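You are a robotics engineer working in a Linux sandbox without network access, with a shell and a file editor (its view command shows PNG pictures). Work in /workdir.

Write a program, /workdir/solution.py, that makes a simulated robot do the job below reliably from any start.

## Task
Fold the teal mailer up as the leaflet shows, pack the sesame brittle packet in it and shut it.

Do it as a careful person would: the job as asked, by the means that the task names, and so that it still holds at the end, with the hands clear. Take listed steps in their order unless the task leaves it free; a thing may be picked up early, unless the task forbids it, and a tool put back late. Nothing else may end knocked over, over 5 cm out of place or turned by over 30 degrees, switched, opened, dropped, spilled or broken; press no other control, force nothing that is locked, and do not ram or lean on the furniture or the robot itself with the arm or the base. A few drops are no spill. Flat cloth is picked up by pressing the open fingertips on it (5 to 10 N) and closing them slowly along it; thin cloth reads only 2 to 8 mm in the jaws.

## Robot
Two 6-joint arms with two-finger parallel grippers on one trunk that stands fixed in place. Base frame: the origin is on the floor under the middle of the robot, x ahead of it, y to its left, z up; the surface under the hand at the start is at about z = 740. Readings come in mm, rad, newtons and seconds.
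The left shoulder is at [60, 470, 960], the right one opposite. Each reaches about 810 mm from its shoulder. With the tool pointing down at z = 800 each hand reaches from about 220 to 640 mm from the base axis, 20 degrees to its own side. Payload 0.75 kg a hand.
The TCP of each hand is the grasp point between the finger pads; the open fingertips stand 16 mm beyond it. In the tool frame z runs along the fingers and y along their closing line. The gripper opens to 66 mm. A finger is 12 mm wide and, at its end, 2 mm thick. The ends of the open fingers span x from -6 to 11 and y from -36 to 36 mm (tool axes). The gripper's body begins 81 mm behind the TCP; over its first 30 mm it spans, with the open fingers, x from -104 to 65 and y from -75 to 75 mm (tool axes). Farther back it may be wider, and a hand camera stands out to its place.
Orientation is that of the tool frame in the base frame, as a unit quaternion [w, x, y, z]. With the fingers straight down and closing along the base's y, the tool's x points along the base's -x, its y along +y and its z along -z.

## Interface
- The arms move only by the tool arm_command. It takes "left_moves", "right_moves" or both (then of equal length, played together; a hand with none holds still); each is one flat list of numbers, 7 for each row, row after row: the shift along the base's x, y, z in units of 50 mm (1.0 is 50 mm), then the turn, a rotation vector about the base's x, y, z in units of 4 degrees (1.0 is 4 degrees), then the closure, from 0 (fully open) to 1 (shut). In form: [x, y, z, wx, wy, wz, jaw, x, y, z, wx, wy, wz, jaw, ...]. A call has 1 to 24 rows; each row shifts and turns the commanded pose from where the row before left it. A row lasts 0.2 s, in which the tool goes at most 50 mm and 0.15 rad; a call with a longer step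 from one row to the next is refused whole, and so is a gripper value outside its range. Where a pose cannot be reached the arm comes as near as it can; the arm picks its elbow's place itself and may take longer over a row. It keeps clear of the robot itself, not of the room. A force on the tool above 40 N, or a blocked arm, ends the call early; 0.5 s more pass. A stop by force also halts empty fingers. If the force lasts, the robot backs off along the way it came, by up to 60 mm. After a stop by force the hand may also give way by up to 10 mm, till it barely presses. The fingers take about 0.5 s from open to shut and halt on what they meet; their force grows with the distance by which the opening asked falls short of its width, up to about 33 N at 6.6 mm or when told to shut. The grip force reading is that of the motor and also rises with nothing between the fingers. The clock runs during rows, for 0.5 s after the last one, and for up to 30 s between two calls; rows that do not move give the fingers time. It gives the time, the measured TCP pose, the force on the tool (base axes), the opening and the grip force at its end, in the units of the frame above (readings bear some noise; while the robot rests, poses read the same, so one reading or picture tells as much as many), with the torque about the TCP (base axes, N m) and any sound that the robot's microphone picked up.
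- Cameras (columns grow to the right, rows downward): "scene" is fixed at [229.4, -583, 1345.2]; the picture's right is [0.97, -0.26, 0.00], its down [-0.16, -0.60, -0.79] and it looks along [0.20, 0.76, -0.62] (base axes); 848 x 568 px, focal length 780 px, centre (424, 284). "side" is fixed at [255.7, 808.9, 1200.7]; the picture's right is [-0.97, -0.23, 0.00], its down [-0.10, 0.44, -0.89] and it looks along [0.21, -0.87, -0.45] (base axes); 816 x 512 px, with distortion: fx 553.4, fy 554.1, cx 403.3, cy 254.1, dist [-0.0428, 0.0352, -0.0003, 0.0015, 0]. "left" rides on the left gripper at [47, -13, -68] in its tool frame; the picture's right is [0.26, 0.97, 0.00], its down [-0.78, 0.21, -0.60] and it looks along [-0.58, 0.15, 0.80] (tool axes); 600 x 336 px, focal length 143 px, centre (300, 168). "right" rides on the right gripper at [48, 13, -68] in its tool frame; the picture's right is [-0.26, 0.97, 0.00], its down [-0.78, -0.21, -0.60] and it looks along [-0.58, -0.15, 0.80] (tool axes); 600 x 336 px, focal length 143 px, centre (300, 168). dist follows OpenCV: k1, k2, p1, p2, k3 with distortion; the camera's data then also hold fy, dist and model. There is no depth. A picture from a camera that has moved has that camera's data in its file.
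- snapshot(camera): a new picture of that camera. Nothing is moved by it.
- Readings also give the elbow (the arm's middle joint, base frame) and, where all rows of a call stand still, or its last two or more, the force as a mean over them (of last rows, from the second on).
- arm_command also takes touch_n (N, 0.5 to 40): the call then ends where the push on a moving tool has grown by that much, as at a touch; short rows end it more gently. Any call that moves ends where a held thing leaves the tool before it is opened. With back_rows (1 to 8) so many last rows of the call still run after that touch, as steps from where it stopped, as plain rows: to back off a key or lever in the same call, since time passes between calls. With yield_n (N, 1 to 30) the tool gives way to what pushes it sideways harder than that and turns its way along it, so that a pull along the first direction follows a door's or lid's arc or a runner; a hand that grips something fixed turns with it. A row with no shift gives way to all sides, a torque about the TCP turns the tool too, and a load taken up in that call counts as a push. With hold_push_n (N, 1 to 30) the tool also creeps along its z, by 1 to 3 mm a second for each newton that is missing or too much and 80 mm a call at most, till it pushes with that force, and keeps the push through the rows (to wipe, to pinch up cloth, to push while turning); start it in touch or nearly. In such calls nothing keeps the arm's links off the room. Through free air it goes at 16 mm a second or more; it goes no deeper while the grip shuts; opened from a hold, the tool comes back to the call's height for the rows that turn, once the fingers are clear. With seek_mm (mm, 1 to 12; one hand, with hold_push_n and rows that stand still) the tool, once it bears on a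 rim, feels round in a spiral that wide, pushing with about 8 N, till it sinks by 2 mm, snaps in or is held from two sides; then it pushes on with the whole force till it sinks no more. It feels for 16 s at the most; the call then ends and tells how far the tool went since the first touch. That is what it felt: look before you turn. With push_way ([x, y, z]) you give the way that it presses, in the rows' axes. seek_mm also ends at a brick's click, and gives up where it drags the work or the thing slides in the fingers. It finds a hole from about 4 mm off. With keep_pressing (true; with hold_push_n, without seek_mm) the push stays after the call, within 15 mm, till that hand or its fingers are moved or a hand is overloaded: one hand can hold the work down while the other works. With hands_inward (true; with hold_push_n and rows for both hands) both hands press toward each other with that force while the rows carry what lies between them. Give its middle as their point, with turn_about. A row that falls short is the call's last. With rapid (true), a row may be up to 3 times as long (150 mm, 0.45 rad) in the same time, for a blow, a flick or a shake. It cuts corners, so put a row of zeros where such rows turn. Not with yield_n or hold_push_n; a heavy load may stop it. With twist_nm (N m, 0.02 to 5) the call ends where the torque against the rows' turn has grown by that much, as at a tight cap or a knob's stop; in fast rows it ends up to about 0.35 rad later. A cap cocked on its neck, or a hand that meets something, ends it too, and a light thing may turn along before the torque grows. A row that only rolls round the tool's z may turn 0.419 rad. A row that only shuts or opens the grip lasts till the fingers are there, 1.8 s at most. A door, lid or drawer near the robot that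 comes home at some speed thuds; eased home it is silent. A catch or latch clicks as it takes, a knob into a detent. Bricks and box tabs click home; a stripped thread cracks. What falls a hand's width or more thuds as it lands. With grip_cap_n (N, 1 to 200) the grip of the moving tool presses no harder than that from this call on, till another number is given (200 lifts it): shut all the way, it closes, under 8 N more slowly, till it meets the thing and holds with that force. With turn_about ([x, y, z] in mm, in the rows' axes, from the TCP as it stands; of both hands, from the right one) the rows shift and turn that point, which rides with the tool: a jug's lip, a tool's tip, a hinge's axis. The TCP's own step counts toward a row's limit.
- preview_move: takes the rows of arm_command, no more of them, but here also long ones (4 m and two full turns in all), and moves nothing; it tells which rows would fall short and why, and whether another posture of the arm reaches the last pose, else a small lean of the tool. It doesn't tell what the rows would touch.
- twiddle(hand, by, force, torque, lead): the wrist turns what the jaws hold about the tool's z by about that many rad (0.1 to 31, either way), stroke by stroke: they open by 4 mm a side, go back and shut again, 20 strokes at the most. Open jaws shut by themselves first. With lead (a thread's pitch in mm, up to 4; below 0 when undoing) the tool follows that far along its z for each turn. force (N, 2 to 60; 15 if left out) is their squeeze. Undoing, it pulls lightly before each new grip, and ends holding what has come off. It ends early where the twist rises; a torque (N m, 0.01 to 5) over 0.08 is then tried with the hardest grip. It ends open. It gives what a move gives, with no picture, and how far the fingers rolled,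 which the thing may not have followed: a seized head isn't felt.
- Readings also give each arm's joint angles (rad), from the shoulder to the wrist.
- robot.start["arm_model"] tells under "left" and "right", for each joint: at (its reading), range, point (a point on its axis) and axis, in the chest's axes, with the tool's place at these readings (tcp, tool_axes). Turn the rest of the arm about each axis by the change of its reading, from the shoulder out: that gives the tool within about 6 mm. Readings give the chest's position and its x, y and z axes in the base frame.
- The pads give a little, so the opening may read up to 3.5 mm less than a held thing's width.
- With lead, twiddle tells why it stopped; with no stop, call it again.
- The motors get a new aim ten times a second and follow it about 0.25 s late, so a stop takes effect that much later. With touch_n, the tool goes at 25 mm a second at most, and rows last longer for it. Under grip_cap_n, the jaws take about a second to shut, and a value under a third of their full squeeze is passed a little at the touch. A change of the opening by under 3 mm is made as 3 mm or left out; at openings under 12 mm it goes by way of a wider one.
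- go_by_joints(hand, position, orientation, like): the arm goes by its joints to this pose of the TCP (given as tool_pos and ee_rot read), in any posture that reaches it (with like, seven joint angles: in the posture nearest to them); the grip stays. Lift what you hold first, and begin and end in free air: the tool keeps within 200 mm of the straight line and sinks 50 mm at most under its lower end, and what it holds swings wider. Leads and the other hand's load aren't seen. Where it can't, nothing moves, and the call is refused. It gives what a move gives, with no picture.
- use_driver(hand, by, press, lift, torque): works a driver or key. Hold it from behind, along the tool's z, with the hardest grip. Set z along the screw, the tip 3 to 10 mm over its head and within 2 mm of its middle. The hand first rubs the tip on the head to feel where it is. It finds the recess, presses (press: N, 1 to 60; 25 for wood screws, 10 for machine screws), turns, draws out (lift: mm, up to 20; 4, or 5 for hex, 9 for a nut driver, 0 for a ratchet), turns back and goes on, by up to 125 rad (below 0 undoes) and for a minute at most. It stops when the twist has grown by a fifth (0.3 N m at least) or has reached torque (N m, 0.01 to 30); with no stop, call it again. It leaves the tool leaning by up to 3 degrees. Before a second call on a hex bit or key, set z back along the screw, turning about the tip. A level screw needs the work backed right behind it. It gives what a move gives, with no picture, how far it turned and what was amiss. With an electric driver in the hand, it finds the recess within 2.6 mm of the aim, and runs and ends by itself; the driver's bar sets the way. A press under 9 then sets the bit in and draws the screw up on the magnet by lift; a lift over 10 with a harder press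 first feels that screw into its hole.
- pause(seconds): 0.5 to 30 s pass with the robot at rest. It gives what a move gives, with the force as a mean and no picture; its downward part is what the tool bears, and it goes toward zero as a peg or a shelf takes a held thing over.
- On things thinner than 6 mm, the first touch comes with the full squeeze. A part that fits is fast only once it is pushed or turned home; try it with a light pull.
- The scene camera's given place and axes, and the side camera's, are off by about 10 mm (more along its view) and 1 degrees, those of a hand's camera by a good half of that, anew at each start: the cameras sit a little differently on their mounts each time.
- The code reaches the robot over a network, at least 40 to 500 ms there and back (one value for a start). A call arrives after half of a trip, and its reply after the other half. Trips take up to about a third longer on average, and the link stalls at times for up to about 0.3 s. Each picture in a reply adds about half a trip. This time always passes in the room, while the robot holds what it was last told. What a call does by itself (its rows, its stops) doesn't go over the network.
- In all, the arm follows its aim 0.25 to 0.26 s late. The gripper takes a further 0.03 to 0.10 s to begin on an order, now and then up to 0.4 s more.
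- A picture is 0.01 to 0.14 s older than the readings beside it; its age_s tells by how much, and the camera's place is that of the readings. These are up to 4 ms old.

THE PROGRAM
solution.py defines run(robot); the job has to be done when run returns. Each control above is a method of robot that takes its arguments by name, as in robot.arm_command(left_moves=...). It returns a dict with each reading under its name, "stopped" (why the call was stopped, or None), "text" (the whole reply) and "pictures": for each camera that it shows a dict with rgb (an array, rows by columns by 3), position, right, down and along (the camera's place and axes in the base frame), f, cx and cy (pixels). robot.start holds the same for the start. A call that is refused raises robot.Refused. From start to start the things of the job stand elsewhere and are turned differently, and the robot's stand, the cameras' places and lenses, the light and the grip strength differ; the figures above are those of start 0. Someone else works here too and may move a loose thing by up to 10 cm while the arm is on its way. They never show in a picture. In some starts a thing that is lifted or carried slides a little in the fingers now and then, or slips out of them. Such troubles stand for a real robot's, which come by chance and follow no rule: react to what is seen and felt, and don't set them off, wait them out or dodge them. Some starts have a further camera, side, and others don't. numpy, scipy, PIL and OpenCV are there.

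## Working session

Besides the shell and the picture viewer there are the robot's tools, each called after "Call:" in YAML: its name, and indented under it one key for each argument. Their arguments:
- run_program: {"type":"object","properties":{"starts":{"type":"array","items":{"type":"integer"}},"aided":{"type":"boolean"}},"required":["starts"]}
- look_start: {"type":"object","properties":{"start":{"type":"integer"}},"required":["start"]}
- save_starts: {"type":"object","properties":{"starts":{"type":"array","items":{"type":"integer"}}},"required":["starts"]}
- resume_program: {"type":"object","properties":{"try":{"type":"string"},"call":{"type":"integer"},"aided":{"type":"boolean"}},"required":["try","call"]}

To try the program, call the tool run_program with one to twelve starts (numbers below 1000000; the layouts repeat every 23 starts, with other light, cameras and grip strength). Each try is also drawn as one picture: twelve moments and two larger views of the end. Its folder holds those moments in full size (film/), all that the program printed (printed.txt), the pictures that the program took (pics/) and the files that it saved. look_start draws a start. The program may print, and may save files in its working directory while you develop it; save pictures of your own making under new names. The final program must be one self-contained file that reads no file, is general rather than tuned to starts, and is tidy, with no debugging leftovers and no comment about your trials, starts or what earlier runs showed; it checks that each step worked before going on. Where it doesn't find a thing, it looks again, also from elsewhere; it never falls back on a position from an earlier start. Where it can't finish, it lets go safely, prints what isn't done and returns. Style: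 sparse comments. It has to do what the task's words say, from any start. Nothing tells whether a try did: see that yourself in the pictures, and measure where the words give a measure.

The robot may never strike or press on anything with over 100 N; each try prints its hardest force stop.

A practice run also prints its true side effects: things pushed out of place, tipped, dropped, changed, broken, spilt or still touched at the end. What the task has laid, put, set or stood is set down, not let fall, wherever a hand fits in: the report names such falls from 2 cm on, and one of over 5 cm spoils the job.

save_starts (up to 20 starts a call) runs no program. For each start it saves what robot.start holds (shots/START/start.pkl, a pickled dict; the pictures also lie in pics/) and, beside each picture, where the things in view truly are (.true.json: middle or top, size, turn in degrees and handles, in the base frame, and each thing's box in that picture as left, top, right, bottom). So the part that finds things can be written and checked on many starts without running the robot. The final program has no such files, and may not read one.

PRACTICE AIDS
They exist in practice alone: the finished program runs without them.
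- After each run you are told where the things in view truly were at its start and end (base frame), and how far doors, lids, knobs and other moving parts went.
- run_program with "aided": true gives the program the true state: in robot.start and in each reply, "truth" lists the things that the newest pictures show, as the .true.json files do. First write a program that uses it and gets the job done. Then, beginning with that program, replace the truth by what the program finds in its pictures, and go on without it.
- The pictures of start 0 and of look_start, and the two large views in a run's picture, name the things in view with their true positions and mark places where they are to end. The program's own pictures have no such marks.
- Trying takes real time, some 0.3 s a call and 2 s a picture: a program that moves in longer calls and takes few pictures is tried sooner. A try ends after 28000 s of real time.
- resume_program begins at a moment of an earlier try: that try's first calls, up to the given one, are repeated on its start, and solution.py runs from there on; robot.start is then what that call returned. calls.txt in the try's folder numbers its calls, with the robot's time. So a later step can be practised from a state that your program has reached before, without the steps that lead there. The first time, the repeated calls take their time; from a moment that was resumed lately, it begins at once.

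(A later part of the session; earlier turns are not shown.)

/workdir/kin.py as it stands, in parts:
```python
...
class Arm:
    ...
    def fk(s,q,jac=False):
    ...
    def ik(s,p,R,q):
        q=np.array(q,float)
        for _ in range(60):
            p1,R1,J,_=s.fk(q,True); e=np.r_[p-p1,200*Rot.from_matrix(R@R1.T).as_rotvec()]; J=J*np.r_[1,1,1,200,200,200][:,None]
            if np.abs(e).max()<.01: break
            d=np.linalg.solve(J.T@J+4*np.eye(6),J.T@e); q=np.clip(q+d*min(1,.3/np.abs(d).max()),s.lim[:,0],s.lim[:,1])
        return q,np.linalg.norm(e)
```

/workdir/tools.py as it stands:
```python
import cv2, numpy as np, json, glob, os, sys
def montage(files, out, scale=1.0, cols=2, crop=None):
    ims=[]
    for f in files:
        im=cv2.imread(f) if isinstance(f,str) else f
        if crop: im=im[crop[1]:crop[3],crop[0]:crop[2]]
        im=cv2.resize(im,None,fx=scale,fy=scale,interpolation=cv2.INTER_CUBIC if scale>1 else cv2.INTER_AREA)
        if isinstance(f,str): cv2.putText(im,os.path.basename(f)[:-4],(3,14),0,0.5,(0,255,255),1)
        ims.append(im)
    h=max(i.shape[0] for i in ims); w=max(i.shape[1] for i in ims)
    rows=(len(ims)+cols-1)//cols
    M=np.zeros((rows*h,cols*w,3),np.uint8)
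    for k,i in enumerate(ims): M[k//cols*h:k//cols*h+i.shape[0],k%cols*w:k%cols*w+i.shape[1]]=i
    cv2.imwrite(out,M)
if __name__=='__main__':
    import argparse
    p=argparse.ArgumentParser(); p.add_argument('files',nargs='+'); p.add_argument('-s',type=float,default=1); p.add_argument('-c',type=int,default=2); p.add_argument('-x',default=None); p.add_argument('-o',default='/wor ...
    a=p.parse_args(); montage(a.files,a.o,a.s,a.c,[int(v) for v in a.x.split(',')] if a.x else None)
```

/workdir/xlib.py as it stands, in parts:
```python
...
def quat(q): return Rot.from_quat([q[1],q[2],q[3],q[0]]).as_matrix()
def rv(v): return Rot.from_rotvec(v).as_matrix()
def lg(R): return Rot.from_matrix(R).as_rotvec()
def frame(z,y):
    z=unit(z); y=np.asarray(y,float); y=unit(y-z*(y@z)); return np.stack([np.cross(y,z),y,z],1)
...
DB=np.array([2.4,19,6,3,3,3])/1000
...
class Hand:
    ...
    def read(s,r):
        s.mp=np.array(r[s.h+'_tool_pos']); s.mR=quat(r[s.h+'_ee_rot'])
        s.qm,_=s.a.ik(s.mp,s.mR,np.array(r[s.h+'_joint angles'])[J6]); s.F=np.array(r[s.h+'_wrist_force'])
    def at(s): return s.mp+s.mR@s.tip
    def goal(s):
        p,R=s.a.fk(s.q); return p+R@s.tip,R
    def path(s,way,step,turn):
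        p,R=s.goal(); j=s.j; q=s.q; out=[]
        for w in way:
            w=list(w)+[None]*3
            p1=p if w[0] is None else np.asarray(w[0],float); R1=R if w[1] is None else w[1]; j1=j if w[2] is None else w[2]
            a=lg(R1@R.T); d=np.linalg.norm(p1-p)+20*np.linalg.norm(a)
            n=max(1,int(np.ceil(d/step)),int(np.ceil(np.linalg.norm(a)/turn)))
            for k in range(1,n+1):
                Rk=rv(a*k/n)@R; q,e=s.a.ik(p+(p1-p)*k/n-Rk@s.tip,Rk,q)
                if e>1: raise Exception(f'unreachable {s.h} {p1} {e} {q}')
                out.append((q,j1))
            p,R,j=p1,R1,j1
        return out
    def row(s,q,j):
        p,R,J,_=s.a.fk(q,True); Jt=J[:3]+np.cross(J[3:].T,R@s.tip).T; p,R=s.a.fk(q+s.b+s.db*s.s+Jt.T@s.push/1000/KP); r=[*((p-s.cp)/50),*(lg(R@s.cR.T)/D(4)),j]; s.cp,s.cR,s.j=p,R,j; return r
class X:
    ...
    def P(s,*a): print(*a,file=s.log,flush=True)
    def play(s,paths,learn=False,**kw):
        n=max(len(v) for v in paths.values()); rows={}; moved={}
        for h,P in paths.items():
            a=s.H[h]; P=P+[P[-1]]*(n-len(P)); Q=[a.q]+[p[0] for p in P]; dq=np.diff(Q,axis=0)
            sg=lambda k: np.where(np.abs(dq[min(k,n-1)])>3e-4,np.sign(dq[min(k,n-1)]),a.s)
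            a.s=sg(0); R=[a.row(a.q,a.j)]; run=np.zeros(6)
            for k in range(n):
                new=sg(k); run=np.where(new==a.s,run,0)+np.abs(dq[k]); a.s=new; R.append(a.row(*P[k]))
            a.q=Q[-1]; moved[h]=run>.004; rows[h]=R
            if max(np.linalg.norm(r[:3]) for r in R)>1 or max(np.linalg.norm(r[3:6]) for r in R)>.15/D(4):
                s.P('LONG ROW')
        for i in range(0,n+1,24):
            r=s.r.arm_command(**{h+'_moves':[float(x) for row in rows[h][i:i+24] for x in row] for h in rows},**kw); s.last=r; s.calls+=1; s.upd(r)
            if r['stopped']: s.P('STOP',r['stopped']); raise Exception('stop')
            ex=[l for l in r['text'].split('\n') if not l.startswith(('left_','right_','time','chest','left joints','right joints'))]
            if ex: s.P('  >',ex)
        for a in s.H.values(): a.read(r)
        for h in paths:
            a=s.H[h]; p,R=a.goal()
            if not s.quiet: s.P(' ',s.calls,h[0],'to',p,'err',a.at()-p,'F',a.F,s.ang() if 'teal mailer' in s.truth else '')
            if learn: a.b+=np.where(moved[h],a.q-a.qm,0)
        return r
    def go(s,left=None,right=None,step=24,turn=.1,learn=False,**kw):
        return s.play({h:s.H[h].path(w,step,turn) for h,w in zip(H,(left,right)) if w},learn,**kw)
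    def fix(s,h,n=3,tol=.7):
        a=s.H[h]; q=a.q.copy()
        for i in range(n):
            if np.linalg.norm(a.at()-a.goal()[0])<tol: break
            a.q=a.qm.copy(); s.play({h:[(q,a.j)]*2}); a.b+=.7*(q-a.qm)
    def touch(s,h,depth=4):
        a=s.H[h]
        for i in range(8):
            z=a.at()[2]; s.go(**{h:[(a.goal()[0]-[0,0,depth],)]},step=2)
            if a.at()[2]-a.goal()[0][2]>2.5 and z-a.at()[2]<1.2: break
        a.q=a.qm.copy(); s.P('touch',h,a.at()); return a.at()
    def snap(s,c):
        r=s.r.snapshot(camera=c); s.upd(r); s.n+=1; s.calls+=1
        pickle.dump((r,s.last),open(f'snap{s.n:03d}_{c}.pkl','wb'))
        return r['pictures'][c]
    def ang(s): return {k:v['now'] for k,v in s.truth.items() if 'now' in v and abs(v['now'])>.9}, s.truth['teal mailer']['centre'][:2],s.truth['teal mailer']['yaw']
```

Call:
run_program:
  starts: [19]
  aided: true

```text
start 19: the program ran to its end; ended at 66 s after 47 calls; force stops 0; side effects: gift mailer is still touched; picture: runs/009_start19/film.png
truly, at the start (base frame, mm): teal mailer middle [420.0, -13.0, 741.0], turned 4.0 degrees; sesame brittle packet middle [466.0, -183.0, 753.0], turned -156.0 degrees; teal mailer inside top [420.0, -9.0, 743.0], turned 4.0 degrees; pleated sleeve middle [505.0, -400.0, 782.0], turned 90.0 degrees; carbon cartridge middle [395.0, -365.0, 776.0], turned 90.0 degrees; teal mailer left lid wing middle [315.0, 141.0, 741.0], turned to 0.0 degrees (shut 90.0, open 0.0); teal mailer left back ear middle [309.0, 59.0, 741.0], turned to 0.0 degrees (shut 90.0, open 0.0); teal mailer lid middle [409.0, 146.0, 741.0], turned to -0.0 degrees (shut 90.0, open 0.0); teal mailer back wall middle [414.0, 67.0, 741.0], turned to -0.0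 degrees (shut 90.0, open 0.0); teal mailer tuck flap middle [404.0, 221.0, 741.0], turned to -0.0 degrees (shut 90.0, open 0.0); teal mailer left outer wall middle [308.0, -21.0, 741.0], turned to -0.0 degrees (shut 90.0, open 0.0); teal mailer left wall top middle [278.0, -23.0, 741.0], turned to 0.0 degrees (shut 90.0, open 0.0); teal mailer left inner wall middle [249.0, -25.0, 741.0], turned to 0.0 degrees (shut 90.0, open 0.0); teal mailer right lid wing middle [502.0, 154.0, 741.0], turned to 0.0 degrees (shut 90.0, open 0.0); teal mailer right back ear middle [520.0, 73.0, 741.0], turned to 0.0 degrees (shut 90.0, open 0.0); filter lever middle [286.0, -360.0, 749.0], turned -120.0 degrees
truly, at the end (base frame, mm): teal mailer middle [421.0, -14.0, 741.0], turned 4.0 degrees; sesame brittle packet middle [467.0, -183.0, 753.0], turned -156.0 degrees; teal mailer inside top [420.0, -10.0, 743.0], turned 4.0 degrees; teal mailer back wall middle [415.0, 67.0, 741.0], turned to 0.0 degrees (shut 90.0, open 0.0); teal mailer front wall middle [426.0, -94.0, 742.0], turned to 0.8 degrees (shut 90.0, open 0.0); teal mailer left front ear middle [321.0, -100.0, 742.0], turned to 0.0 degrees (shut 90.0, open 0.0); teal mailer left back ear middle [309.0, 57.0, 742.0], turned to 0.0 degrees (shut 90.0, open 0.0); teal mailer left outer wall middle [308.0, -22.0, 741.0], turned to 0.0 degrees (shut 90.0, open 0.0); teal mailer lid middle [409.0, 145.0, 742.0], turned to -0.0 degrees (shut 90.0, open 0.0); teal mailer right back ear middle [521.0, 73.0, 742.0], turned to 0.0 degrees (shut 90.0, open 0.0); teal mailer left wall top middle [279.0, -24.0, 742.0], turned to -0.0 degrees (shut 90.0, open 0.0); teal mailer right outer wall middle [533.0, -6.0, 742.0], turned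 to 0.0 degrees (shut 90.0, open 0.0); teal mailer left lid wing middle [316.0, 139.0, 742.0], turned to 0.0 degrees (shut 90.0, open 0.0); teal mailer right front ear middle [532.0, -85.0, 742.0], turned to -0.0 degrees (shut 90.0, open 0.0); teal mailer left inner wall middle [249.0, -26.0, 742.0], turned to -0.0 degrees (shut 90.0, open 0.0); teal mailer right wall top middle [563.0, -4.0, 742.0], turned to -0.0 degrees (shut 90.0, open 0.0)
truly, parts that move: teal mailer left lid wing turns from 90 (shut) to 0 (open) degrees: 0 at the start, 0 to 0 on the way, 0 at the end; teal mailer left back ear turns from 90 (shut) to 0 (open) degrees: 0 at the start, 0 to 0 on the way, 0 at the end; teal mailer lid turns from 90 (shut) to 0 (open) degrees: -0 at the start, -0 to -0 on the way, -0 at the end; teal mailer back wall turns from 90 (shut) to 0 (open) degrees: -0 at the start, -0 to -0 on the way, 0 at the end; teal mailer tuck flap turns from 90 (shut) to 0 (open) degrees: -0 at the start, -0 to -0 on the way, -0 at the end; teal mailer left outer wall turns from 90 (shut) to 0 (open) degrees: -0 at the start, -0 to -0 on the way, 0 at the end; teal mailer left wall top turns from 90 (shut) to 0 (open) degrees: 0 at the start, 0 to 0 on the way, -0 at the end; teal mailer left inner wall turns from 90 (shut) to 0 (open) degrees: 0 at the start, 0 to 0 on the way, -0 at the end
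```

```bash
cd /workdir; R=$(ls -d runs/* | tail -1); tail -n +7 $R/log.txt | cut -c1-140
```

```text
  6 l to [397.6  20.5 747. ] err [-1.2 -2.1  1. ] F [-4.8  3.9  3.9] ({}, [420.0, -13.0], 4.0)
  7 l to [397.6  20.5 744. ] err [-0.8 -2.2  2.4] F [-3.6  2.8  2.7] ({}, [420.0, -13.0], 4.0)
  8 l to [397.6  20.5 741. ] err [-1.  -2.6  3.3] F [-3.5  3.4  5.2] ({}, [420.0, -13.0], 4.0)
  9 l to [397.6  20.5 738. ] err [-0.3 -3.1  5.9] F [-7.4  8.3  8.7] ({}, [421.0, -14.0], 4.0)
touch left [397.3  17.5 743.9]
  10 l to [397.3  17.5 743.9] err [ 0.1 -0.1 -0.3] F [ 1.9 -0.9 13.3] ({}, [421.0, -14.0], 4.0)
TRY 0.6 5
  11 r to [ 394.2 -132.2  744. ] err [-0.2  0.5  0.7] F [-2.7 -3.6  4.1] ({}, [421.0, -14.0], 4.0)
  12 r to [ 394.2 -132.2  741. ] err [-0.5 -0.1  0.5] F [-5.9 -5.   3.6] ({}, [421.0, -14.0], 4.0)
  13 r to [ 394.2 -132.2  738. ] err [-0.4  0.2  3. ] F [-9.4 -9.7 10.5] ({}, [421.0, -14.0], 4.0)
touch right [ 393.8 -132.   741. ]
  14 r to [ 393.3 -119.2  741. ] err [ 1.6 -3.9  0.1] F [ -8.5 -11.    5.3] ({}, [421.0, -14.0], 4.0)
  15 r to [ 393.3 -119.1  743.6] err [ 1.8 -3.8 -1.8] F [-0.6 -3.7 -4.7] ({}, [421.0, -14.0], 4.0)
  16 r to [ 393.3 -118.9  746.1] err [ 2.  -3.9 -4. ] F [ 4.3 -1.5 -7.1] ({'front wall': 1.1}, [421.0, -14.0], 4.0)
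  17 r to [ 393.2 -118.6  748.7] err [ 1.9 -4.1 -4.8] F [ 4.4 -1.7 -8.5] ({'front wall': 2.8}, [421.0, -14.0], 4.0)
  18 r to [ 393.2 -118.1  751.2] err [ 0.4 -0.7 -1.3] F [ 1.2  0.5 -5.8] ({}, [421.0, -14.0], 4.0)
TRY 0.6 2
  20 r to [ 394.2 -132.2  744. ] err [1.6 1.7 1.7] F [-2.8 -3.2  3.7] ({}, [421.0, -14.0], 4.0)
  21 r to [ 394.2 -132.2  741. ] err [1.4 1.2 1.7] F [-1.6 -2.8  3.3] ({}, [421.0, -14.0], 4.0)
  22 r to [ 394.2 -132.2  738. ] err [1.7 1.7 3.1] F [-3.2 -4.4  7.7] ({}, [421.0, -14.0], 4.0)
  23 r to [ 394.2 -132.2  735. ] err [1.8 1.8 5.9] F [ -9.7 -10.3  14.9] ({}, [421.0, -14.0], 4.0)
touch right [ 395.9 -130.4  740.9]
  24 r to [ 393.5 -122.2  740.9] err [ 2.2 -0.8  0.6] F [-6.5 -8.1  4.4] ({}, [421.0, -14.0], 4.0)
  25 r to [ 393.5 -122.1  743.7] err [ 0.7 -1.2 -2.2] F [-0.2 -1.2 -6.8] ({}, [421.0, -14.0], 4.0)
  26 r to [ 393.5 -121.9  746.4] err [ 0.7 -0.3 -1.6] F [-1.1 -1.1 -5.7] ({}, [421.0, -14.0], 4.0)
  27 r to [ 393.4 -121.5  749.1] err [ 0.9  0.1 -1.7] F [-0.4  0.3 -6.7] ({}, [421.0, -14.0], 4.0)
  28 r to [ 393.4 -121.1  751.8] err [ 0.8 -0.  -1.4] F [-0.4 -0.4 -6.3] ({}, [421.0, -14.0], 4.0)
TRY 0.1 4
  30 r to [ 394.2 -132.2  744. ] err [ 0.8 -3.  -1. ] F [-8.7 -9.6  1.9] ({}, [421.0, -14.0], 4.0)
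  31 r to [ 394.2 -132.2  741. ] err [ 1.5 -2.2 -0. ] F [-7.  -6.7  3.2] ({}, [421.0, -14.0], 4.0)
  32 r to [ 394.2 -132.2  738. ] err [ 1.5 -2.3  1.4] F [ -8.  -10.    7.3] ({}, [421.0, -14.0], 4.0)
  33 r to [ 394.2 -132.2  735. ] err [ 1.6 -2.2  4.3] F [ -9.2 -10.5  11.4] ({}, [421.0, -14.0], 4.0)
touch right [ 395.8 -134.4  739.3]
  34 r to [ 393.3 -120.2  739.3] err [ 2.2 -2.3  1. ] F [ -8.6 -10.3   3.2] ({}, [421.0, -14.0], 4.0)
  35 r to [ 393.3 -120.1  741.9] err [ 2.7 -2.2  0. ] F [ 0.5 -0.2 -5.1] ({}, [421.0, -14.0], 4.0)
  36 r to [ 393.3 -119.9  744.5] err [ 2.  -2.4 -2. ] F [-1.9 -3.3 -5. ] ({}, [421.0, -14.0], 4.0)
  37 r to [ 393.3 -119.6  747.1] err [ 1.6 -2.4 -2.9] F [ 1.4  0.3 -6.2] ({}, [421.0, -14.0], 4.0)
  38 r to [ 393.3 -119.1  749.6] err [ 1.3 -2.9 -3.4] F [-1.2 -1.9 -5.7] ({}, [421.0, -14.0], 4.0)
TRY 1.0 4
  40 r to [ 394.2 -132.2  744. ] err [2.9 2.9 4. ] F [2.3 2.7 8. ] ({}, [421.0, -14.0], 4.0)
  41 r to [ 394.2 -132.2  741. ] err [3.4 3.9 6.9] F [-7.4 -5.2 11.6] ({}, [421.0, -14.0], 4.0)
touch right [ 397.6 -128.3  747.9]
  42 r to [ 393.3 -120.2  747.9] err [1.9 2.3 2.1] F [-6.2 -5.7  4.6] ({}, [421.0, -14.0], 4.0)
  43 r to [ 393.3 -120.1  750.5] err [ 1.1  1.4 -0.3] F [ 8.   4.3 -7.7] ({}, [421.0, -14.0], 4.0)
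  44 r to [ 393.3 -119.9  753.1] err [ 0.6  1.1 -0.6] F [ 5.6  2.9 -6.9] ({}, [421.0, -14.0], 4.0)
  45 r to [ 393.3 -119.6  755.7] err [ 0.8  1.  -0.4] F [ 6.3  5.4 -7.9] ({}, [421.0, -14.0], 4.0)
  46 r to [ 393.3 -119.1  758.3] err [ 0.6  0.5 -1.2] F [ 5.5  3.5 -6.5] ({}, [421.0, -14.0], 4.0)
```

```bash
cd /workdir; cat > solution.py <<'EOF'
import sys; sys.path.insert(0,'/workdir')
from xlib import *
def run(robot):
    x=X(robot)
    def W(*p):
        m=x.truth['teal mailer']; return np.array([*m['centre'][:2],740.])+rv([0,0,D(m['yaw'])])@np.array(p,float)
    M=rv([0,0,D(4)])
    RL=M@frame([0,-.7,-1],[1,0,0]); RR=M@frame([0,.6,-1],[0,1,0])
    x.R.tip=np.array([5.5,-33,16]); x.quiet=True
    x.go(left=[(W(0,150,150),RL,1)],right=[(W(-35,-140,150),RR,0)],learn=True)
    x.go(left=[(W(-30,35,10),)],right=[(W(-35,-120,10),)],learn=True)
    x.fix('left',1);x.fix('right',1); x.snap('right')
    x.touch('left',3); x.L.push=np.array([0,0,-20.]); x.go(left=[(None,)]*2)
    for tilt,F in ((.6,8),(.6,14),(.2,10)):
        x.P('TRY',tilt,F); x.quiet=True
        x.go(right=[(W(-35,-118,15),),(W(-35,-116,4),M@frame([0,tilt,-1],[0,1,0]))],step=8)
        z0=x.touch('right',3)[2]-740; x.quiet=False
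        x.R.push=np.array([0,0,1.])
        x.go(right=[(W(-35,-101,z0),)],step=2)
        x.R.q=x.R.qm.copy(); p0=x.R.at(); p1=p0+M[:,1]*54
        x.R.push=M[:,1]*F; x.go(right=[(None,)]); x.snap('right')
        for t in (2,4,6,9,12,16,22,30):
            r=rv(-M[:,0]*D(t)); x.R.push=r@M[:,1]*F
            x.go(right=[(p1+r@(p0-p1),)],step=1.5)
            if t>8 and not x.ang()[0].get('front wall',0)>2: break
        x.snap('right'); x.R.push*=0
        if x.ang()[0].get('front wall',0)>10: break
    else: return
    x.quiet=True; x.R.tip=np.array([5.5,0,16])
    x.go(right=[(x.R.goal()[0]+M@[0,-15,10],)]); x.go(right=[(W(-35,-125,30),None,1)]);x.snap('right'); x.P('released',x.ang())
EOF
```

```text
(no output)
```

Call:
run_program:
  starts: [19]
  aided: true

```text
start 19: the program ran to its end; ended at 66 s after 50 calls; force stops 0; side effects: gift mailer is still touched; gift mailer front is still touched; picture: runs/010_start19/film.png
truly, at the start (base frame, mm): teal mailer middle [420.0, -13.0, 741.0], turned 4.0 degrees; sesame brittle packet middle [466.0, -183.0, 753.0], turned -156.0 degrees; teal mailer inside top [420.0, -9.0, 743.0], turned 4.0 degrees; pleated sleeve middle [505.0, -400.0, 782.0], turned 90.0 degrees; carbon cartridge middle [395.0, -365.0, 776.0], turned 90.0 degrees; teal mailer left lid wing middle [315.0, 141.0, 741.0], turned to 0.0 degrees (shut 90.0, open 0.0); teal mailer left back ear middle [309.0, 59.0, 741.0], turned to 0.0 degrees (shut 90.0, open 0.0); teal mailer lid middle [409.0, 146.0, 741.0], turned to -0.0 degrees (shut 90.0, open 0.0); teal mailer back wall middle [414.0, 67.0, 741.0], turned to -0.0 degrees (shut 90.0, open 0.0); teal mailer tuck flap middle [404.0, 221.0, 741.0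], turned to -0.0 degrees (shut 90.0, open 0.0); teal mailer left outer wall middle [308.0, -21.0, 741.0], turned to -0.0 degrees (shut 90.0, open 0.0); teal mailer left wall top middle [278.0, -23.0, 741.0], turned to 0.0 degrees (shut 90.0, open 0.0); teal mailer left inner wall middle [249.0, -25.0, 741.0], turned to 0.0 degrees (shut 90.0, open 0.0); teal mailer right lid wing middle [502.0, 154.0, 741.0], turned to 0.0 degrees (shut 90.0, open 0.0); teal mailer right back ear middle [520.0, 73.0, 741.0], turned to 0.0 degrees (shut 90.0, open 0.0); filter lever middle [286.0, -360.0, 749.0], turned -120.0 degrees
truly, at the end (base frame, mm): teal mailer middle [422.0, -11.0, 741.0], turned 5.0 degrees; sesame brittle packet middle [466.0, -183.0, 753.0], turned -156.0 degrees; teal mailer inside top [422.0, -7.0, 743.0], turned 5.0 degrees; teal mailer front wall middle [430.0, -91.0, 742.0], turned to 1.8 degrees (shut 90.0, open 0.0); teal mailer back wall middle [415.0, 69.0, 741.0], turned to 0.1 degrees (shut 90.0, open 0.0); teal mailer left front ear middle [324.0, -100.0, 742.0], turned to 0.0 degrees (shut 90.0, open 0.0); teal mailer left back ear middle [310.0, 58.0, 742.0], turned to 0.0 degrees (shut 90.0, open 0.0); teal mailer left outer wall middle [310.0, -22.0, 742.0], turned to 0.1 degrees (shut 90.0, open 0.0); teal mailer lid middle [408.0, 147.0, 742.0], turned to -0.0 degrees (shut 90.0, open 0.0); teal mailer left wall top middle [281.0, -24.0, 742.0], turned to -0.0 degrees (shut 90.0, open 0.0); teal mailer right front ear middle [535.0, -81.0, 742.0], turned to -0.0 degrees (shut 90.0, open 0.0); teal mailer right back ear middle [521.0, 77.0, 742.0], turned to 0.0 degrees (shut 90.0, open 0.0); teal mailer left lid wing middle [315.0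, 140.0, 742.0], turned to 0.0 degrees (shut 90.0, open 0.0); teal mailer right outer wall middle [535.0, -1.0, 742.0], turned to 0.0 degrees (shut 90.0, open 0.0); teal mailer left inner wall middle [252.0, -27.0, 742.0], turned to -0.0 degrees (shut 90.0, open 0.0); teal mailer right lid wing middle [501.0, 157.0, 742.0], turned to -0.0 degrees (shut 90.0, open 0.0)
truly, parts that move: teal mailer left lid wing turns from 90 (shut) to 0 (open) degrees: 0 at the start, 0 to 0 on the way, 0 at the end; teal mailer left back ear turns from 90 (shut) to 0 (open) degrees: 0 at the start, 0 to 0 on the way, 0 at the end; teal mailer lid turns from 90 (shut) to 0 (open) degrees: -0 at the start, -0 to -0 on the way, -0 at the end; teal mailer back wall turns from 90 (shut) to 0 (open) degrees: -0 at the start, -0 to 0.1 on the way, 0.1 at the end; teal mailer tuck flap turns from 90 (shut) to 0 (open) degrees: -0 at the start, -0 to -0 on the way, -0 at the end; teal mailer left outer wall turns from 90 (shut) to 0 (open) degrees: -0 at the start, -0 to 0.1 on the way, 0.1 at the end; teal mailer left wall top turns from 90 (shut) to 0 (open) degrees: 0 at the start, 0 to 0 on the way, -0 at the end; teal mailer left inner wall turns from 90 (shut) to 0 (open) degrees: 0 at the start, 0 to 0 on the way, -0 at the end
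```

```bash
cd /workdir; R=$(ls -d runs/* | tail -1); cat $R/log.txt | cut -c1-140
```

```text
touch left [389.5  18.  744.1]
TRY 0.6 8
touch right [ 394.1 -132.9  741. ]
  14 r to [ 393.1 -118.2  741. ] err [ 2.8 -5.  -0. ] F [ -8.4 -12.    6.2] ({}, [421.0, -15.0], 4.0)
  15 r to [ 396.  -123.2  741. ] err [ 0.1  0.4 -0.1] F [ -5.7 -12.3   4.9] ({}, [421.0, -14.0], 4.0)
  17 r to [ 396.  -123.2  742.9] err [ 0.6  0.4 -1. ] F [ -3.  -10.   -5.6] ({}, [421.0, -14.0], 4.0)
  18 r to [ 396.  -123.1  744.8] err [ 0.2  0.2 -2.5] F [-2.3 -8.4 -7.4] ({'front wall': 1.3}, [421.0, -14.0], 4.0)
  19 r to [ 396.  -122.9  746.6] err [ 0.5  0.2 -3.6] F [ 1.1 -5.8 -8.7] ({'front wall': 2.0}, [421.0, -14.0], 4.0)
  20 r to [ 395.9 -122.5  749.4] err [ 0.5 -0.1 -5. ] F [ 1.2 -6.2 -8.1] ({'front wall': 3.7}, [421.0, -14.0], 4.0)
  21 r to [ 395.9 -122.   752.2] err [ 0.5 -0.3 -6.3] F [ 1.4 -5.2 -8.2] ({'front wall': 5.4}, [421.0, -14.0], 4.0)
  22 r to [ 395.8 -121.1  755.9] err [-2.3  5.5 -1.7] F [-1.4 -0.1 -5.8] ({}, [421.0, -14.0], 4.0)
TRY 0.6 14
touch right [ 396.  -130.3  741.1]
  27 r to [ 393.1 -117.2  741.1] err [ 2.8 -5.5 -0.3] F [ -8.8 -13.6   7.4] ({}, [421.0, -14.0], 4.0)
  28 r to [ 395.9 -122.7  740.8] err [1.2 0.8 0.3] F [ -7.4 -18.6   3.4] ({}, [422.0, -13.0], 5.0)
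  30 r to [ 395.9 -122.7  742.7] err [ 1.5  1.  -1.2] F [ -2.6 -15.6  -6.5] ({}, [422.0, -13.0], 5.0)
  31 r to [ 395.9 -122.6  744.6] err [ 1.8  1.2 -2.6] F [ -2.3 -15.7  -5.7] ({'front wall': 1.2}, [422.0, -12.0], 5.0)
  32 r to [ 395.9 -122.4  746.5] err [ 1.9  1.3 -3.9] F [  1.4 -11.3  -8.1] ({'front wall': 1.8}, [422.0, -12.0], 5.0)
  33 r to [ 395.9 -122.   749.3] err [ 1.9  1.1 -4. ] F [  0.6 -10.8  -8.4] ({'front wall': 4.6}, [422.0, -12.0], 5.0)
  34 r to [ 395.8 -121.5  752.1] err [ 2.   0.9 -4.9] F [ 4.1 -8.7 -8.3] ({'front wall': 6.7}, [422.0, -12.0], 5.0)
  35 r to [ 395.8 -120.6  755.7] err [ 1.9  0.1 -7.7] F [ 2.5 -9.3 -9.3] ({'front wall': 7.5}, [422.0, -12.0], 5.0)
  36 r to [ 395.6 -118.8  761.1] err [ 2.  -0.9 -8.7] F [ 6.2 -7.3 -9.6] ({'front wall': 12.4}, [422.0, -12.0], 5.0)
  37 r to [ 395.4 -115.5  767.8] err [-7.4  8.2 -6.2] F [-1.2 -1.3 -6.9] ({}, [422.0, -12.0], 5.0)
TRY 0.2 10
touch right [ 399.  -130.8  739.7]
  43 r to [ 395.9 -115.7  739.7] err [ 4.6 -4.8  0.2] F [ -7.7 -12.3   5.1] ({}, [422.0, -12.0], 5.0)
  44 r to [ 400.5 -120.5  739.9] err [0.4 0.5 0.2] F [-12.9 -22.3   7.1] ({}, [422.0, -12.0], 5.0)
  46 r to [ 400.5 -120.5  741.8] err [ 0.7  0.6 -1.5] F [ -3.6 -11.8  -5.4] ({}, [422.0, -12.0], 5.0)
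  47 r to [ 400.5 -120.4  743.6] err [ 0.9  0.6 -3. ] F [ -1.9 -11.   -5.7] ({}, [422.0, -12.0], 5.0)
  48 r to [ 400.5 -120.2  745.5] err [ 1.1  0.6 -4.4] F [ 0.2 -8.8 -6.6] ({'front wall': 1.2}, [422.0, -11.0], 5.0)
  49 r to [ 400.5 -119.8  748.3] err [ 1.1  0.4 -6.5] F [ 1.2 -7.5 -8.3] ({'front wall': 1.7}, [422.0, -11.0], 5.0)
```

```bash
cd /workdir; python3 - <<'EOF'
s=open('xlib.py').read()
s=s.replace("w=list(w)+[None]*3","w=list(w)+[None]*4")
s=s.replace("p,R=s.goal(); j=s.j; q=s.q; out=[]","p,R=s.goal(); j=s.j; q=s.q; out=[]; f=s.push")
s=s.replace("            a=lg(R1@R.T); d=","            f1=f if w[3] is None else np.asarray(w[3],float)\n            a=lg(R1@R.T); d=")
s=s.replace("out.append((q,j1))","out.append((q,j1,f+(f1-f)*k/n))").replace("p,R,j=p1,R1,j1","p,R,j,f=p1,R1,j1,f1")
s=s.replace("    def row(s,q,j):\n","    def row(s,q,j,f=None):\n        if f is not None: s.push=f.copy()\n")
open('xlib.py','w').write(s)
EOF
cat > solution.py <<'EOF'
import sys; sys.path.insert(0,'/workdir')
from xlib import *
def run(robot):
    x=X(robot)
    def W(*p):
        m=x.truth['teal mailer']; return np.array([*m['centre'][:2],740.])+rv([0,0,D(m['yaw'])])@np.array(p,float)
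    M=rv([0,0,D(4)]); U,V,Z=M.T
    RL=M@frame([0,-.7,-1],[1,0,0]); RR=M@frame([.35,0,-1],[1,0,0])
    x.R.tip=np.array([5.5,-33,16]); x.quiet=True
    x.go(left=[(W(0,150,150),RL,1)],right=[(W(-145,-76,150),RR,0)],learn=True)
    x.go(left=[(W(-30,-10,10),)],right=[(W(-143,-76,10),)],learn=True)
    x.fix('left',1);x.fix('right',1); x.snap('right')
    x.touch('left',3); x.L.push=np.array([0,0,-28.]); x.go(left=[(None,)]*2)
    z0=x.touch('right',3)[2]-740; x.quiet=False
    x.R.push=np.array([0,0,1.])
    x.go(right=[(W(-126,-76,z0),)],step=2)
    x.R.q=x.R.qm.copy(); p0=x.R.at(); p1=p0+U*51
    for T in ((0,5,10),(15,20),(25,30),(40,),(50,)):
        x.go(right=[(p1+rv(V*D(t))@(p0-p1),None,None,rv(V*D(t))@(U*9+Z*2)) for t in T],step=1.5)
    x.snap('right'); x.R.push*=0; x.quiet=True
    x.go(right=[(x.R.goal()[0]-U*20+Z*10,)]); x.snap('right'); x.P('released',x.ang())
    x.R.tip=np.array([5.5,0,16])
    if x.ang()[0]:
      x.go(right=[(W(-145,-76,40),M@frame([.7,0,-1],[1,0,0]),1),(W(-135,-76,5),)])
      for a in (70,90,110,130,150):
        pts=[(W(-82.4-38*np.cos(D(t))-2*np.sin(D(t)),-76,1.4+38*np.sin(D(t))-2*np.cos(D(t))),) for t in range(10,a+1,20)]
        x.go(right=pts,step=8); x.P(a,x.ang())
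        x.go(right=pts[::-1],step=8); x.P('back',x.ang())
      robot.pause(seconds=20); x.snap('right'); x.P('back',x.ang())
    x.go(right=[(W(-145,-100,80),)]); x.R.tip=np.array([5.5,-33,16])
    x.go(right=[(W(-35,-140,60),M@frame([0,.5,-1],[0,1,0]),0),(W(-35,-116,4),)],learn=True)
    z0=x.touch('right',3)[2]-740; x.quiet=False
    x.R.push=np.array([0,0,1.])
    x.go(right=[(W(-35,-101,z0),)],step=2)
    x.R.q=x.R.qm.copy(); p0=x.R.at(); p1=p0+V*54
    for T in ((0,5,10),(15,20),(25,30),(40,),(50,)):
        x.go(right=[(p1+rv(-U*D(t))@(p0-p1),None,None,rv(-U*D(t))@(V*22+Z*min(4,t))) for t in T],step=1.5)
    x.snap('right'); x.R.push*=0
    x.go(right=[(x.R.goal()[0]-V*20+Z*10,)]); x.snap('right'); x.P('released',x.ang())
EOF
```

```text
(no output)
```

Call:
run_program:
  starts: [19]
  aided: true

```text
start 19: the program crashed; ended at 15 s after 10 calls; force stops 0; side effects: gift mailer is still touched; picture: runs/011_start19/film.png
truly, at the start (base frame, mm): teal mailer middle [420.0, -13.0, 741.0], turned 4.0 degrees; sesame brittle packet middle [466.0, -183.0, 753.0], turned -156.0 degrees; teal mailer inside top [420.0, -9.0, 743.0], turned 4.0 degrees; pleated sleeve middle [505.0, -400.0, 782.0], turned 90.0 degrees; carbon cartridge middle [395.0, -365.0, 776.0], turned 90.0 degrees; teal mailer left lid wing middle [315.0, 141.0, 741.0], turned to 0.0 degrees (shut 90.0, open 0.0); teal mailer left back ear middle [309.0, 59.0, 741.0], turned to 0.0 degrees (shut 90.0, open 0.0); teal mailer lid middle [409.0, 146.0, 741.0], turned to -0.0 degrees (shut 90.0, open 0.0); teal mailer back wall middle [414.0, 67.0, 741.0], turned to -0.0 degrees (shut 90.0, open 0.0); teal mailer tuck flap middle [404.0, 221.0, 741.0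], turned to -0.0 degrees (shut 90.0, open 0.0); teal mailer left outer wall middle [308.0, -21.0, 741.0], turned to -0.0 degrees (shut 90.0, open 0.0); teal mailer left wall top middle [278.0, -23.0, 741.0], turned to 0.0 degrees (shut 90.0, open 0.0); teal mailer left inner wall middle [249.0, -25.0, 741.0], turned to 0.0 degrees (shut 90.0, open 0.0); teal mailer right lid wing middle [502.0, 154.0, 741.0], turned to 0.0 degrees (shut 90.0, open 0.0); teal mailer right back ear middle [520.0, 73.0, 741.0], turned to 0.0 degrees (shut 90.0, open 0.0); filter lever middle [286.0, -360.0, 749.0], turned -120.0 degrees
truly, at the end (base frame, mm): teal mailer middle [420.0, -14.0, 741.0], turned 4.0 degrees; sesame brittle packet middle [466.0, -183.0, 753.0], turned -156.0 degrees; teal mailer inside top [420.0, -10.0, 743.0], turned 4.0 degrees; teal mailer left front ear middle [320.0, -100.0, 742.0], turned to 0.0 degrees (shut 90.0, open 0.0); teal mailer front wall middle [426.0, -94.0, 742.0], turned to 0.0 degrees (shut 90.0, open 0.0); teal mailer left outer wall middle [308.0, -22.0, 741.0], turned to 0.0 degrees (shut 90.0, open 0.0); teal mailer left wall top middle [278.0, -24.0, 742.0], turned to -0.0 degrees (shut 90.0, open 0.0); teal mailer back wall middle [415.0, 67.0, 742.0], turned to 0.0 degrees (shut 90.0, open 0.0); teal mailer left inner wall middle [249.0, -26.0, 742.0], turned to -0.0 degrees (shut 90.0, open 0.0); teal mailer left back ear middle [309.0, 58.0, 742.0], turned to 0.0 degrees (shut 90.0, open 0.0); teal mailer right outer wall middle [533.0, -6.0, 741.0], turned to 0.0 degrees (shut 90.0, open 0.0); teal mailer right front ear middle [532.0, -85.0, 742.0], turned to -0.0 degrees (shut 90.0, open 0.0); teal mailer right back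 ear middle [520.0, 73.0, 742.0], turned to 0.0 degrees (shut 90.0, open 0.0); teal mailer lid middle [409.0, 145.0, 742.0], turned to 0.0 degrees (shut 90.0, open 0.0); teal mailer right wall top middle [562.0, -4.0, 742.0], turned to -0.0 degrees (shut 90.0, open 0.0); teal mailer left lid wing middle [315.0, 140.0, 742.0], turned to -0.0 degrees (shut 90.0, open 0.0)
truly, parts that move: teal mailer left lid wing turns from 90 (shut) to 0 (open) degrees: 0 at the start, 0 to 0 on the way, -0 at the end; teal mailer left back ear turns from 90 (shut) to 0 (open) degrees: 0 at the start, 0 to 0 on the way, 0 at the end; teal mailer lid turns from 90 (shut) to 0 (open) degrees: -0 at the start, -0 to -0 on the way, 0 at the end; teal mailer back wall turns from 90 (shut) to 0 (open) degrees: -0 at the start, -0 to -0 on the way, 0 at the end; teal mailer tuck flap turns from 90 (shut) to 0 (open) degrees: -0 at the start, -0 to -0 on the way, -0 at the end; teal mailer left outer wall turns from 90 (shut) to 0 (open) degrees: -0 at the start, -0 to -0 on the way, 0 at the end; teal mailer left wall top turns from 90 (shut) to 0 (open) degrees: 0 at the start, 0 to 0 on the way, -0 at the end; teal mailer left inner wall turns from 90 (shut) to 0 (open) degrees: 0 at the start, 0 to 0 on the way, -0 at the end
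Traceback (most recent call last):
  File "solution.py", line 13, in run
    x.touch('left',3); x.L.push=np.array([0,0,-28.]); x.go(left=[(None,)]*2)
                                                      ~~~~^^^^^^^^^^^^^^^^^^
  File "/workdir/xlib.py", line 74, in go
    return s.play({h:s.H[h].path(w,step,turn) for h,w in zip(H,(left,right)) if w},learn,**kw)
           ~~~~~~^^^^^^^^^^^^^^^^^^^^^^^^^^^^^^^^^^^^^^^^^^^^^^^^^^^^^^^^^^^^^^^^^^^^^^^^^^^^^
  File "/workdir/xlib.py", line 63, in play
    r=s.r.arm_command(**{h+'_moves':[float(x) for row in rows[h][i:i+24] for x in row] for h in rows},**kw); s.last=r; s.calls+=1; s.upd(r)
Refused: row 1 steps farther than a row can; nothing moved
```

```bash
cd /workdir; R=$(ls -d runs/* | tail -1); cat $R/log.txt | cut -c1-160; python3 tools.py $(ls $R/pics/*right.png | tail -4) -s 0.8 -c 2
```

```text
touch left [392.5 -27.3 744.2]
LONG ROW
```

```bash
cd /workdir; python3 - <<'EOF'
s=open('xlib.py').read()
s=s.replace("""            if max(np.linalg.norm(r[:3]) for r in R)>1 or max(np.linalg.norm(r[3:6]) for r in R)>.15/D(4):
                s.P('LONG ROW')
        for i in range(0,n+1,24):
""","""        cuts=[int(max(max(np.linalg.norm(R[k][:3]),np.linalg.norm(R[k][3:6])*D(4)/.15) for R in rows.values())*1.01)+1 for k in range(n+1)]
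        rows={h:[[*(np.array(r[:6])/c),r[6]] for r,c in zip(R,cuts) for _ in range(c)] for h,R in rows.items()}
        for i in range(0,sum(cuts),24):
""")
open('xlib.py','w').write(s)
EOF
cat > dry.py <<'EOF'
import sys,os,pickle,json,runpy,numpy as np
sys.path.insert(0,'/workdir')
from xlib import *
class Fake:
    class Refused(Exception): pass
    def __init__(s,n):
        s.start=pickle.load(open(f'/workdir/shots/{n}/start.pkl','rb')); T={}
        for c in ['scene','side','left','right']:
            for t in json.load(open(f'/workdir/shots/{n}/pics/000_{c}.true.json'))['things']: T[t['name']]=t
        s.start['truth']=list(T.values()); s.A={h:Arm(s.start,h) for h in H}
        s.p={h:np.array(s.start[h+'_tool_pos']) for h in H}; s.R={h:quat(s.start[h+'_ee_rot']) for h in H}
        s.qc={h:s.A[h].q0.copy() for h in H}; s.q={h:s.A[h].q0.copy() for h in H}; s.n=0; s.j={h:0 for h in H}
    def state(s):
        r=dict(s.start); s.n+=1; r['text']=''
        for h in H:
            p,R=s.A[h].fk(s.q[h]); o=33*(1-s.j[h]); low=min((p+R@[x,y,16])[2] for x in (0,11) for y in (-o,o))
            p[2]+=max(0,740-low); q=Rot.from_matrix(R).as_quat()
            r[h+'_tool_pos']=list(p); r[h+'_ee_rot']=[q[3],*q[:3]]; r[h+'_joint angles']=list(np.insert(s.q[h],2,0)); r[h+'_opening']=2*o
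        return r
    def arm_command(s,**k):
        for h in H:
            if h+'_moves' not in k: continue
            rows=np.reshape(k[h+'_moves'],(-1,7)); assert len(rows)<=24
            for w in rows:
                assert np.linalg.norm(w[:3])<=1 and np.linalg.norm(w[3:6])*D(4)<=.15 and 0<=w[6]<=1
                s.p[h]=s.p[h]+w[:3]*50; s.R[h]=rv(w[3:6]*D(4))@s.R[h]; s.j[h]=w[6]
                s.qc[h],e=s.A[h].ik(s.p[h],s.R[h],s.qc[h])
                if e>1 or abs(s.qc[h][4])<.12: print('call',s.n+1,h,'ik err %.1f'%e,s.qc[h].round(2).tolist())
                s.q[h]=np.clip(s.q[h],s.qc[h]-DB,s.qc[h]+DB)
        return s.state()
    def snapshot(s,camera): s.n+=1; return {'pictures':s.start['pictures'],'truth':s.start['truth']}
    def pause(s,seconds): return s.state()
if __name__=='__main__':
    os.makedirs('/workdir/tmp/dry',exist_ok=True); os.chdir('/workdir/tmp/dry')
    f=Fake(int(sys.argv[1])); runpy.run_path('/workdir/solution.py')['run'](f); print('dry ok',f.n)
EOF
python3 dry.py 19
```

```text
dry ok 36
```

Call:
run_program:
  starts: [19]
  aided: true

```text
start 19: the program crashed; ended at 36 s after 23 calls; force stops 0; side effects: gift mailer is still touched; picture: runs/012_start19/film.png
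truly, at the start (base frame, mm): teal mailer middle [420.0, -13.0, 741.0], turned 4.0 degrees; sesame brittle packet middle [466.0, -183.0, 753.0], turned -156.0 degrees; teal mailer inside top [420.0, -9.0, 743.0], turned 4.0 degrees; pleated sleeve middle [505.0, -400.0, 782.0], turned 90.0 degrees; carbon cartridge middle [395.0, -365.0, 776.0], turned 90.0 degrees; teal mailer left lid wing middle [315.0, 141.0, 741.0], turned to 0.0 degrees (shut 90.0, open 0.0); teal mailer left back ear middle [309.0, 59.0, 741.0], turned to 0.0 degrees (shut 90.0, open 0.0); teal mailer lid middle [409.0, 146.0, 741.0], turned to -0.0 degrees (shut 90.0, open 0.0); teal mailer back wall middle [414.0, 67.0, 741.0], turned to -0.0 degrees (shut 90.0, open 0.0); teal mailer tuck flap middle [404.0, 221.0, 741.0], turned to -0.0 degrees (shut 90.0, open 0.0); teal mailer left outer wall middle [308.0, -21.0, 741.0], turned to -0.0 degrees (shut 90.0, open 0.0); teal mailer left wall top middle [278.0, -23.0, 741.0], turned to 0.0 degrees (shut 90.0, open 0.0); teal mailer left inner wall middle [249.0, -25.0, 741.0], turned to 0.0 degrees (shut 90.0, open 0.0); teal mailer right lid wing middle [502.0, 154.0, 741.0], turned to 0.0 degrees (shut 90.0, open 0.0); teal mailer right back ear middle [520.0, 73.0, 741.0], turned to 0.0 degrees (shut 90.0, open 0.0); filter lever middle [286.0, -360.0, 749.0], turned -120.0 degrees
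truly, at the end (base frame, mm): teal mailer middle [420.0, -13.0, 741.0], turned 4.0 degrees; sesame brittle packet middle [466.0, -183.0, 753.0], turned -156.0 degrees; teal mailer inside top [420.0, -9.0, 743.0], turned 4.0 degrees; teal mailer left front ear middle [323.0, -100.0, 751.0], turned to 23.1 degrees (shut 90.0, open 0.0); teal mailer front wall middle [427.0, -93.0, 742.0], turned to 0.1 degrees (shut 90.0, open 0.0); teal mailer left outer wall middle [308.0, -22.0, 741.0], turned to 0.0 degrees (shut 90.0, open 0.0); teal mailer back wall middle [414.0, 67.0, 741.0], turned to 0.0 degrees (shut 90.0, open 0.0); teal mailer left wall top middle [279.0, -24.0, 742.0], turned to -0.0 degrees (shut 90.0, open 0.0); teal mailer left back ear middle [309.0, 58.0, 741.0], turned to 0.0 degrees (shut 90.0, open 0.0); teal mailer left inner wall middle [249.0, -26.0, 742.0], turned to -0.0 degrees (shut 90.0, open 0.0); teal mailer right outer wall middle [533.0, -5.0, 741.0], turned to 0.0 degrees (shut 90.0, open 0.0); teal mailer right front ear middle [532.0, -84.0, 742.0], turned to 0.0 degrees (shut 90.0, open 0.0); teal mailer right back ear middle [520.0, 74.0, 742.0], turned to 0.0 degrees (shut 90.0, open 0.0); teal mailer lid middle [408.0, 146.0, 742.0], turned to -0.0 degrees (shut 90.0, open 0.0); teal mailer right wall top middle [562.0, -2.0, 742.0], turned to -0.0 degrees (shut 90.0, open 0.0); teal mailer left lid wing middle [315.0, 140.0, 742.0], turned to 0.0 degrees (shut 90.0, open 0.0)
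truly, parts that move: teal mailer left lid wing turns from 90 (shut) to 0 (open) degrees: 0 at the start, 0 to 0 on the way, 0 at the end; teal mailer left back ear turns from 90 (shut) to 0 (open) degrees: 0 at the start, 0 to 0 on the way, 0 at the end; teal mailer lid turns from 90 (shut) to 0 (open) degrees: -0 at the start, -0 to -0 on the way, -0 at the end; teal mailer back wall turns from 90 (shut) to 0 (open) degrees: -0 at the start, -0 to -0 on the way, 0 at the end; teal mailer tuck flap turns from 90 (shut) to 0 (open) degrees: -0 at the start, -0 to -0 on the way, -0 at the end; teal mailer left outer wall turns from 90 (shut) to 0 (open) degrees: -0 at the start, -0 to -0 on the way, 0 at the end; teal mailer left wall top turns from 90 (shut) to 0 (open) degrees: 0 at the start, 0 to 0 on the way, -0 at the end; teal mailer left inner wall turns from 90 (shut) to 0 (open) degrees: 0 at the start, 0 to 0 on the way, -0 at the end
Traceback (most recent call last):
  File "solution.py", line 24, in run
    x.go(right=[(W(-145,-76,40),M@frame([.7,0,-1],[1,0,0]),1),(W(-135,-76,5),)])
    ~~~~^^^^^^^^^^^^^^^^^^^^^^^^^^^^^^^^^^^^^^^^^^^^^^^^^^^^^^^^^^^^^^^^^^^^^^^^
  File "/workdir/xlib.py", line 74, in go
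    return s.play({h:s.H[h].path(w,step,turn) for h,w in zip(H,(left,right)) if w},learn,**kw)
                     ~~~~~~~~~~~^^^^^^^^^^^^^
  File "/workdir/xlib.py", line 36, in path
    if e>1: raise Exception(f'unreachable {s.h} {p1} {e} {q}')
            ^^^^^^^^^^^^^^^^^^^^^^^^^^^^^^^^^^^^^^^^^^^^^^^^^^
Exception: unreachable right [280.7 -98.9 780. ] 13.264257774624207 [ 1.1  0.5  1.9 -0.6  0.7  3.1]
```

```bash
cd /workdir; R=$(ls -d runs/* | tail -1); cat $R/log.txt | cut -c1-160; python3 tools.py $(ls $R/pics/*right.png | tail -4) -s 0.8 -c 2
```

```text
touch left [391.1 -27.7 744.4]
touch right [282.6 -94.7 740.1]
  15 r to [299.6 -98.6 740.1] err [-6.   2.3  0.2] F [-10.1  -9.6   6.4] ({}, [420.0, -14.0], 4.0)
  16 r to [294.4 -96.3 749.1] err [-0.1  0.1 -1.9] F [-10.3  -5.5  -6.1] ({'left front ear': 8.1}, [420.0, -14.0], 4.0)
  17 r to [296.6 -96.1 757.7] err [-0.1  0.3 -1.4] F [-10.3  -6.1  -5.3] ({'left front ear': 18.6}, [420.0, -14.0], 4.0)
  18 r to [300.4 -95.9 765.8] err [-0.6  0.5 -1.9] F [-11.2  -5.3  -2.6] ({'left front ear': 28.2}, [420.0, -13.0], 4.0)
  19 r to [305.5 -95.5 773. ] err [0.9 0.6 0.5] F [-9.  -4.5 -0.6] ({'left front ear': 41.9}, [420.0, -13.0], 4.0)
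  20 r to [311.8 -95.1 779.3] err [1.6 0.7 0.6] F [-8.2 -4.3  1.9] ({'left front ear': 52.7}, [420.0, -13.0], 4.0)
released ({'left front ear': 23.1}, [420.0, -13.0], 4.0)
```

```bash
cd /workdir; python3 - <<'EOF'
s=open('solution.py').read()
s=s.replace("M@frame([.7,0,-1],[1,0,0]),1),(W(-135,-76,5),)]","M@frame([.7,0.2,-1],[0,1,0]),1),(W(-135,-76,7),)]").replace("if x.ang()[0]:","if 1:")
s=s.replace("for a in (70,90,110,130,150):","for a in (50,70,90,110,130,150,170):").replace("D(t))-2*np.cos(D(t))),) for t in range(10,a+1,20)]","D(t))-2*np.cos(D(t))),) for t in range(10,a+1,20)]; pts=[(np.r_[p[0][:2],max(p[0][2],753)],) if k else p for k,p in enumerate(pts)]")
open('solution.py','w').write(s)
EOF
python3 dry.py 19
```

```text
dry ok 53
```

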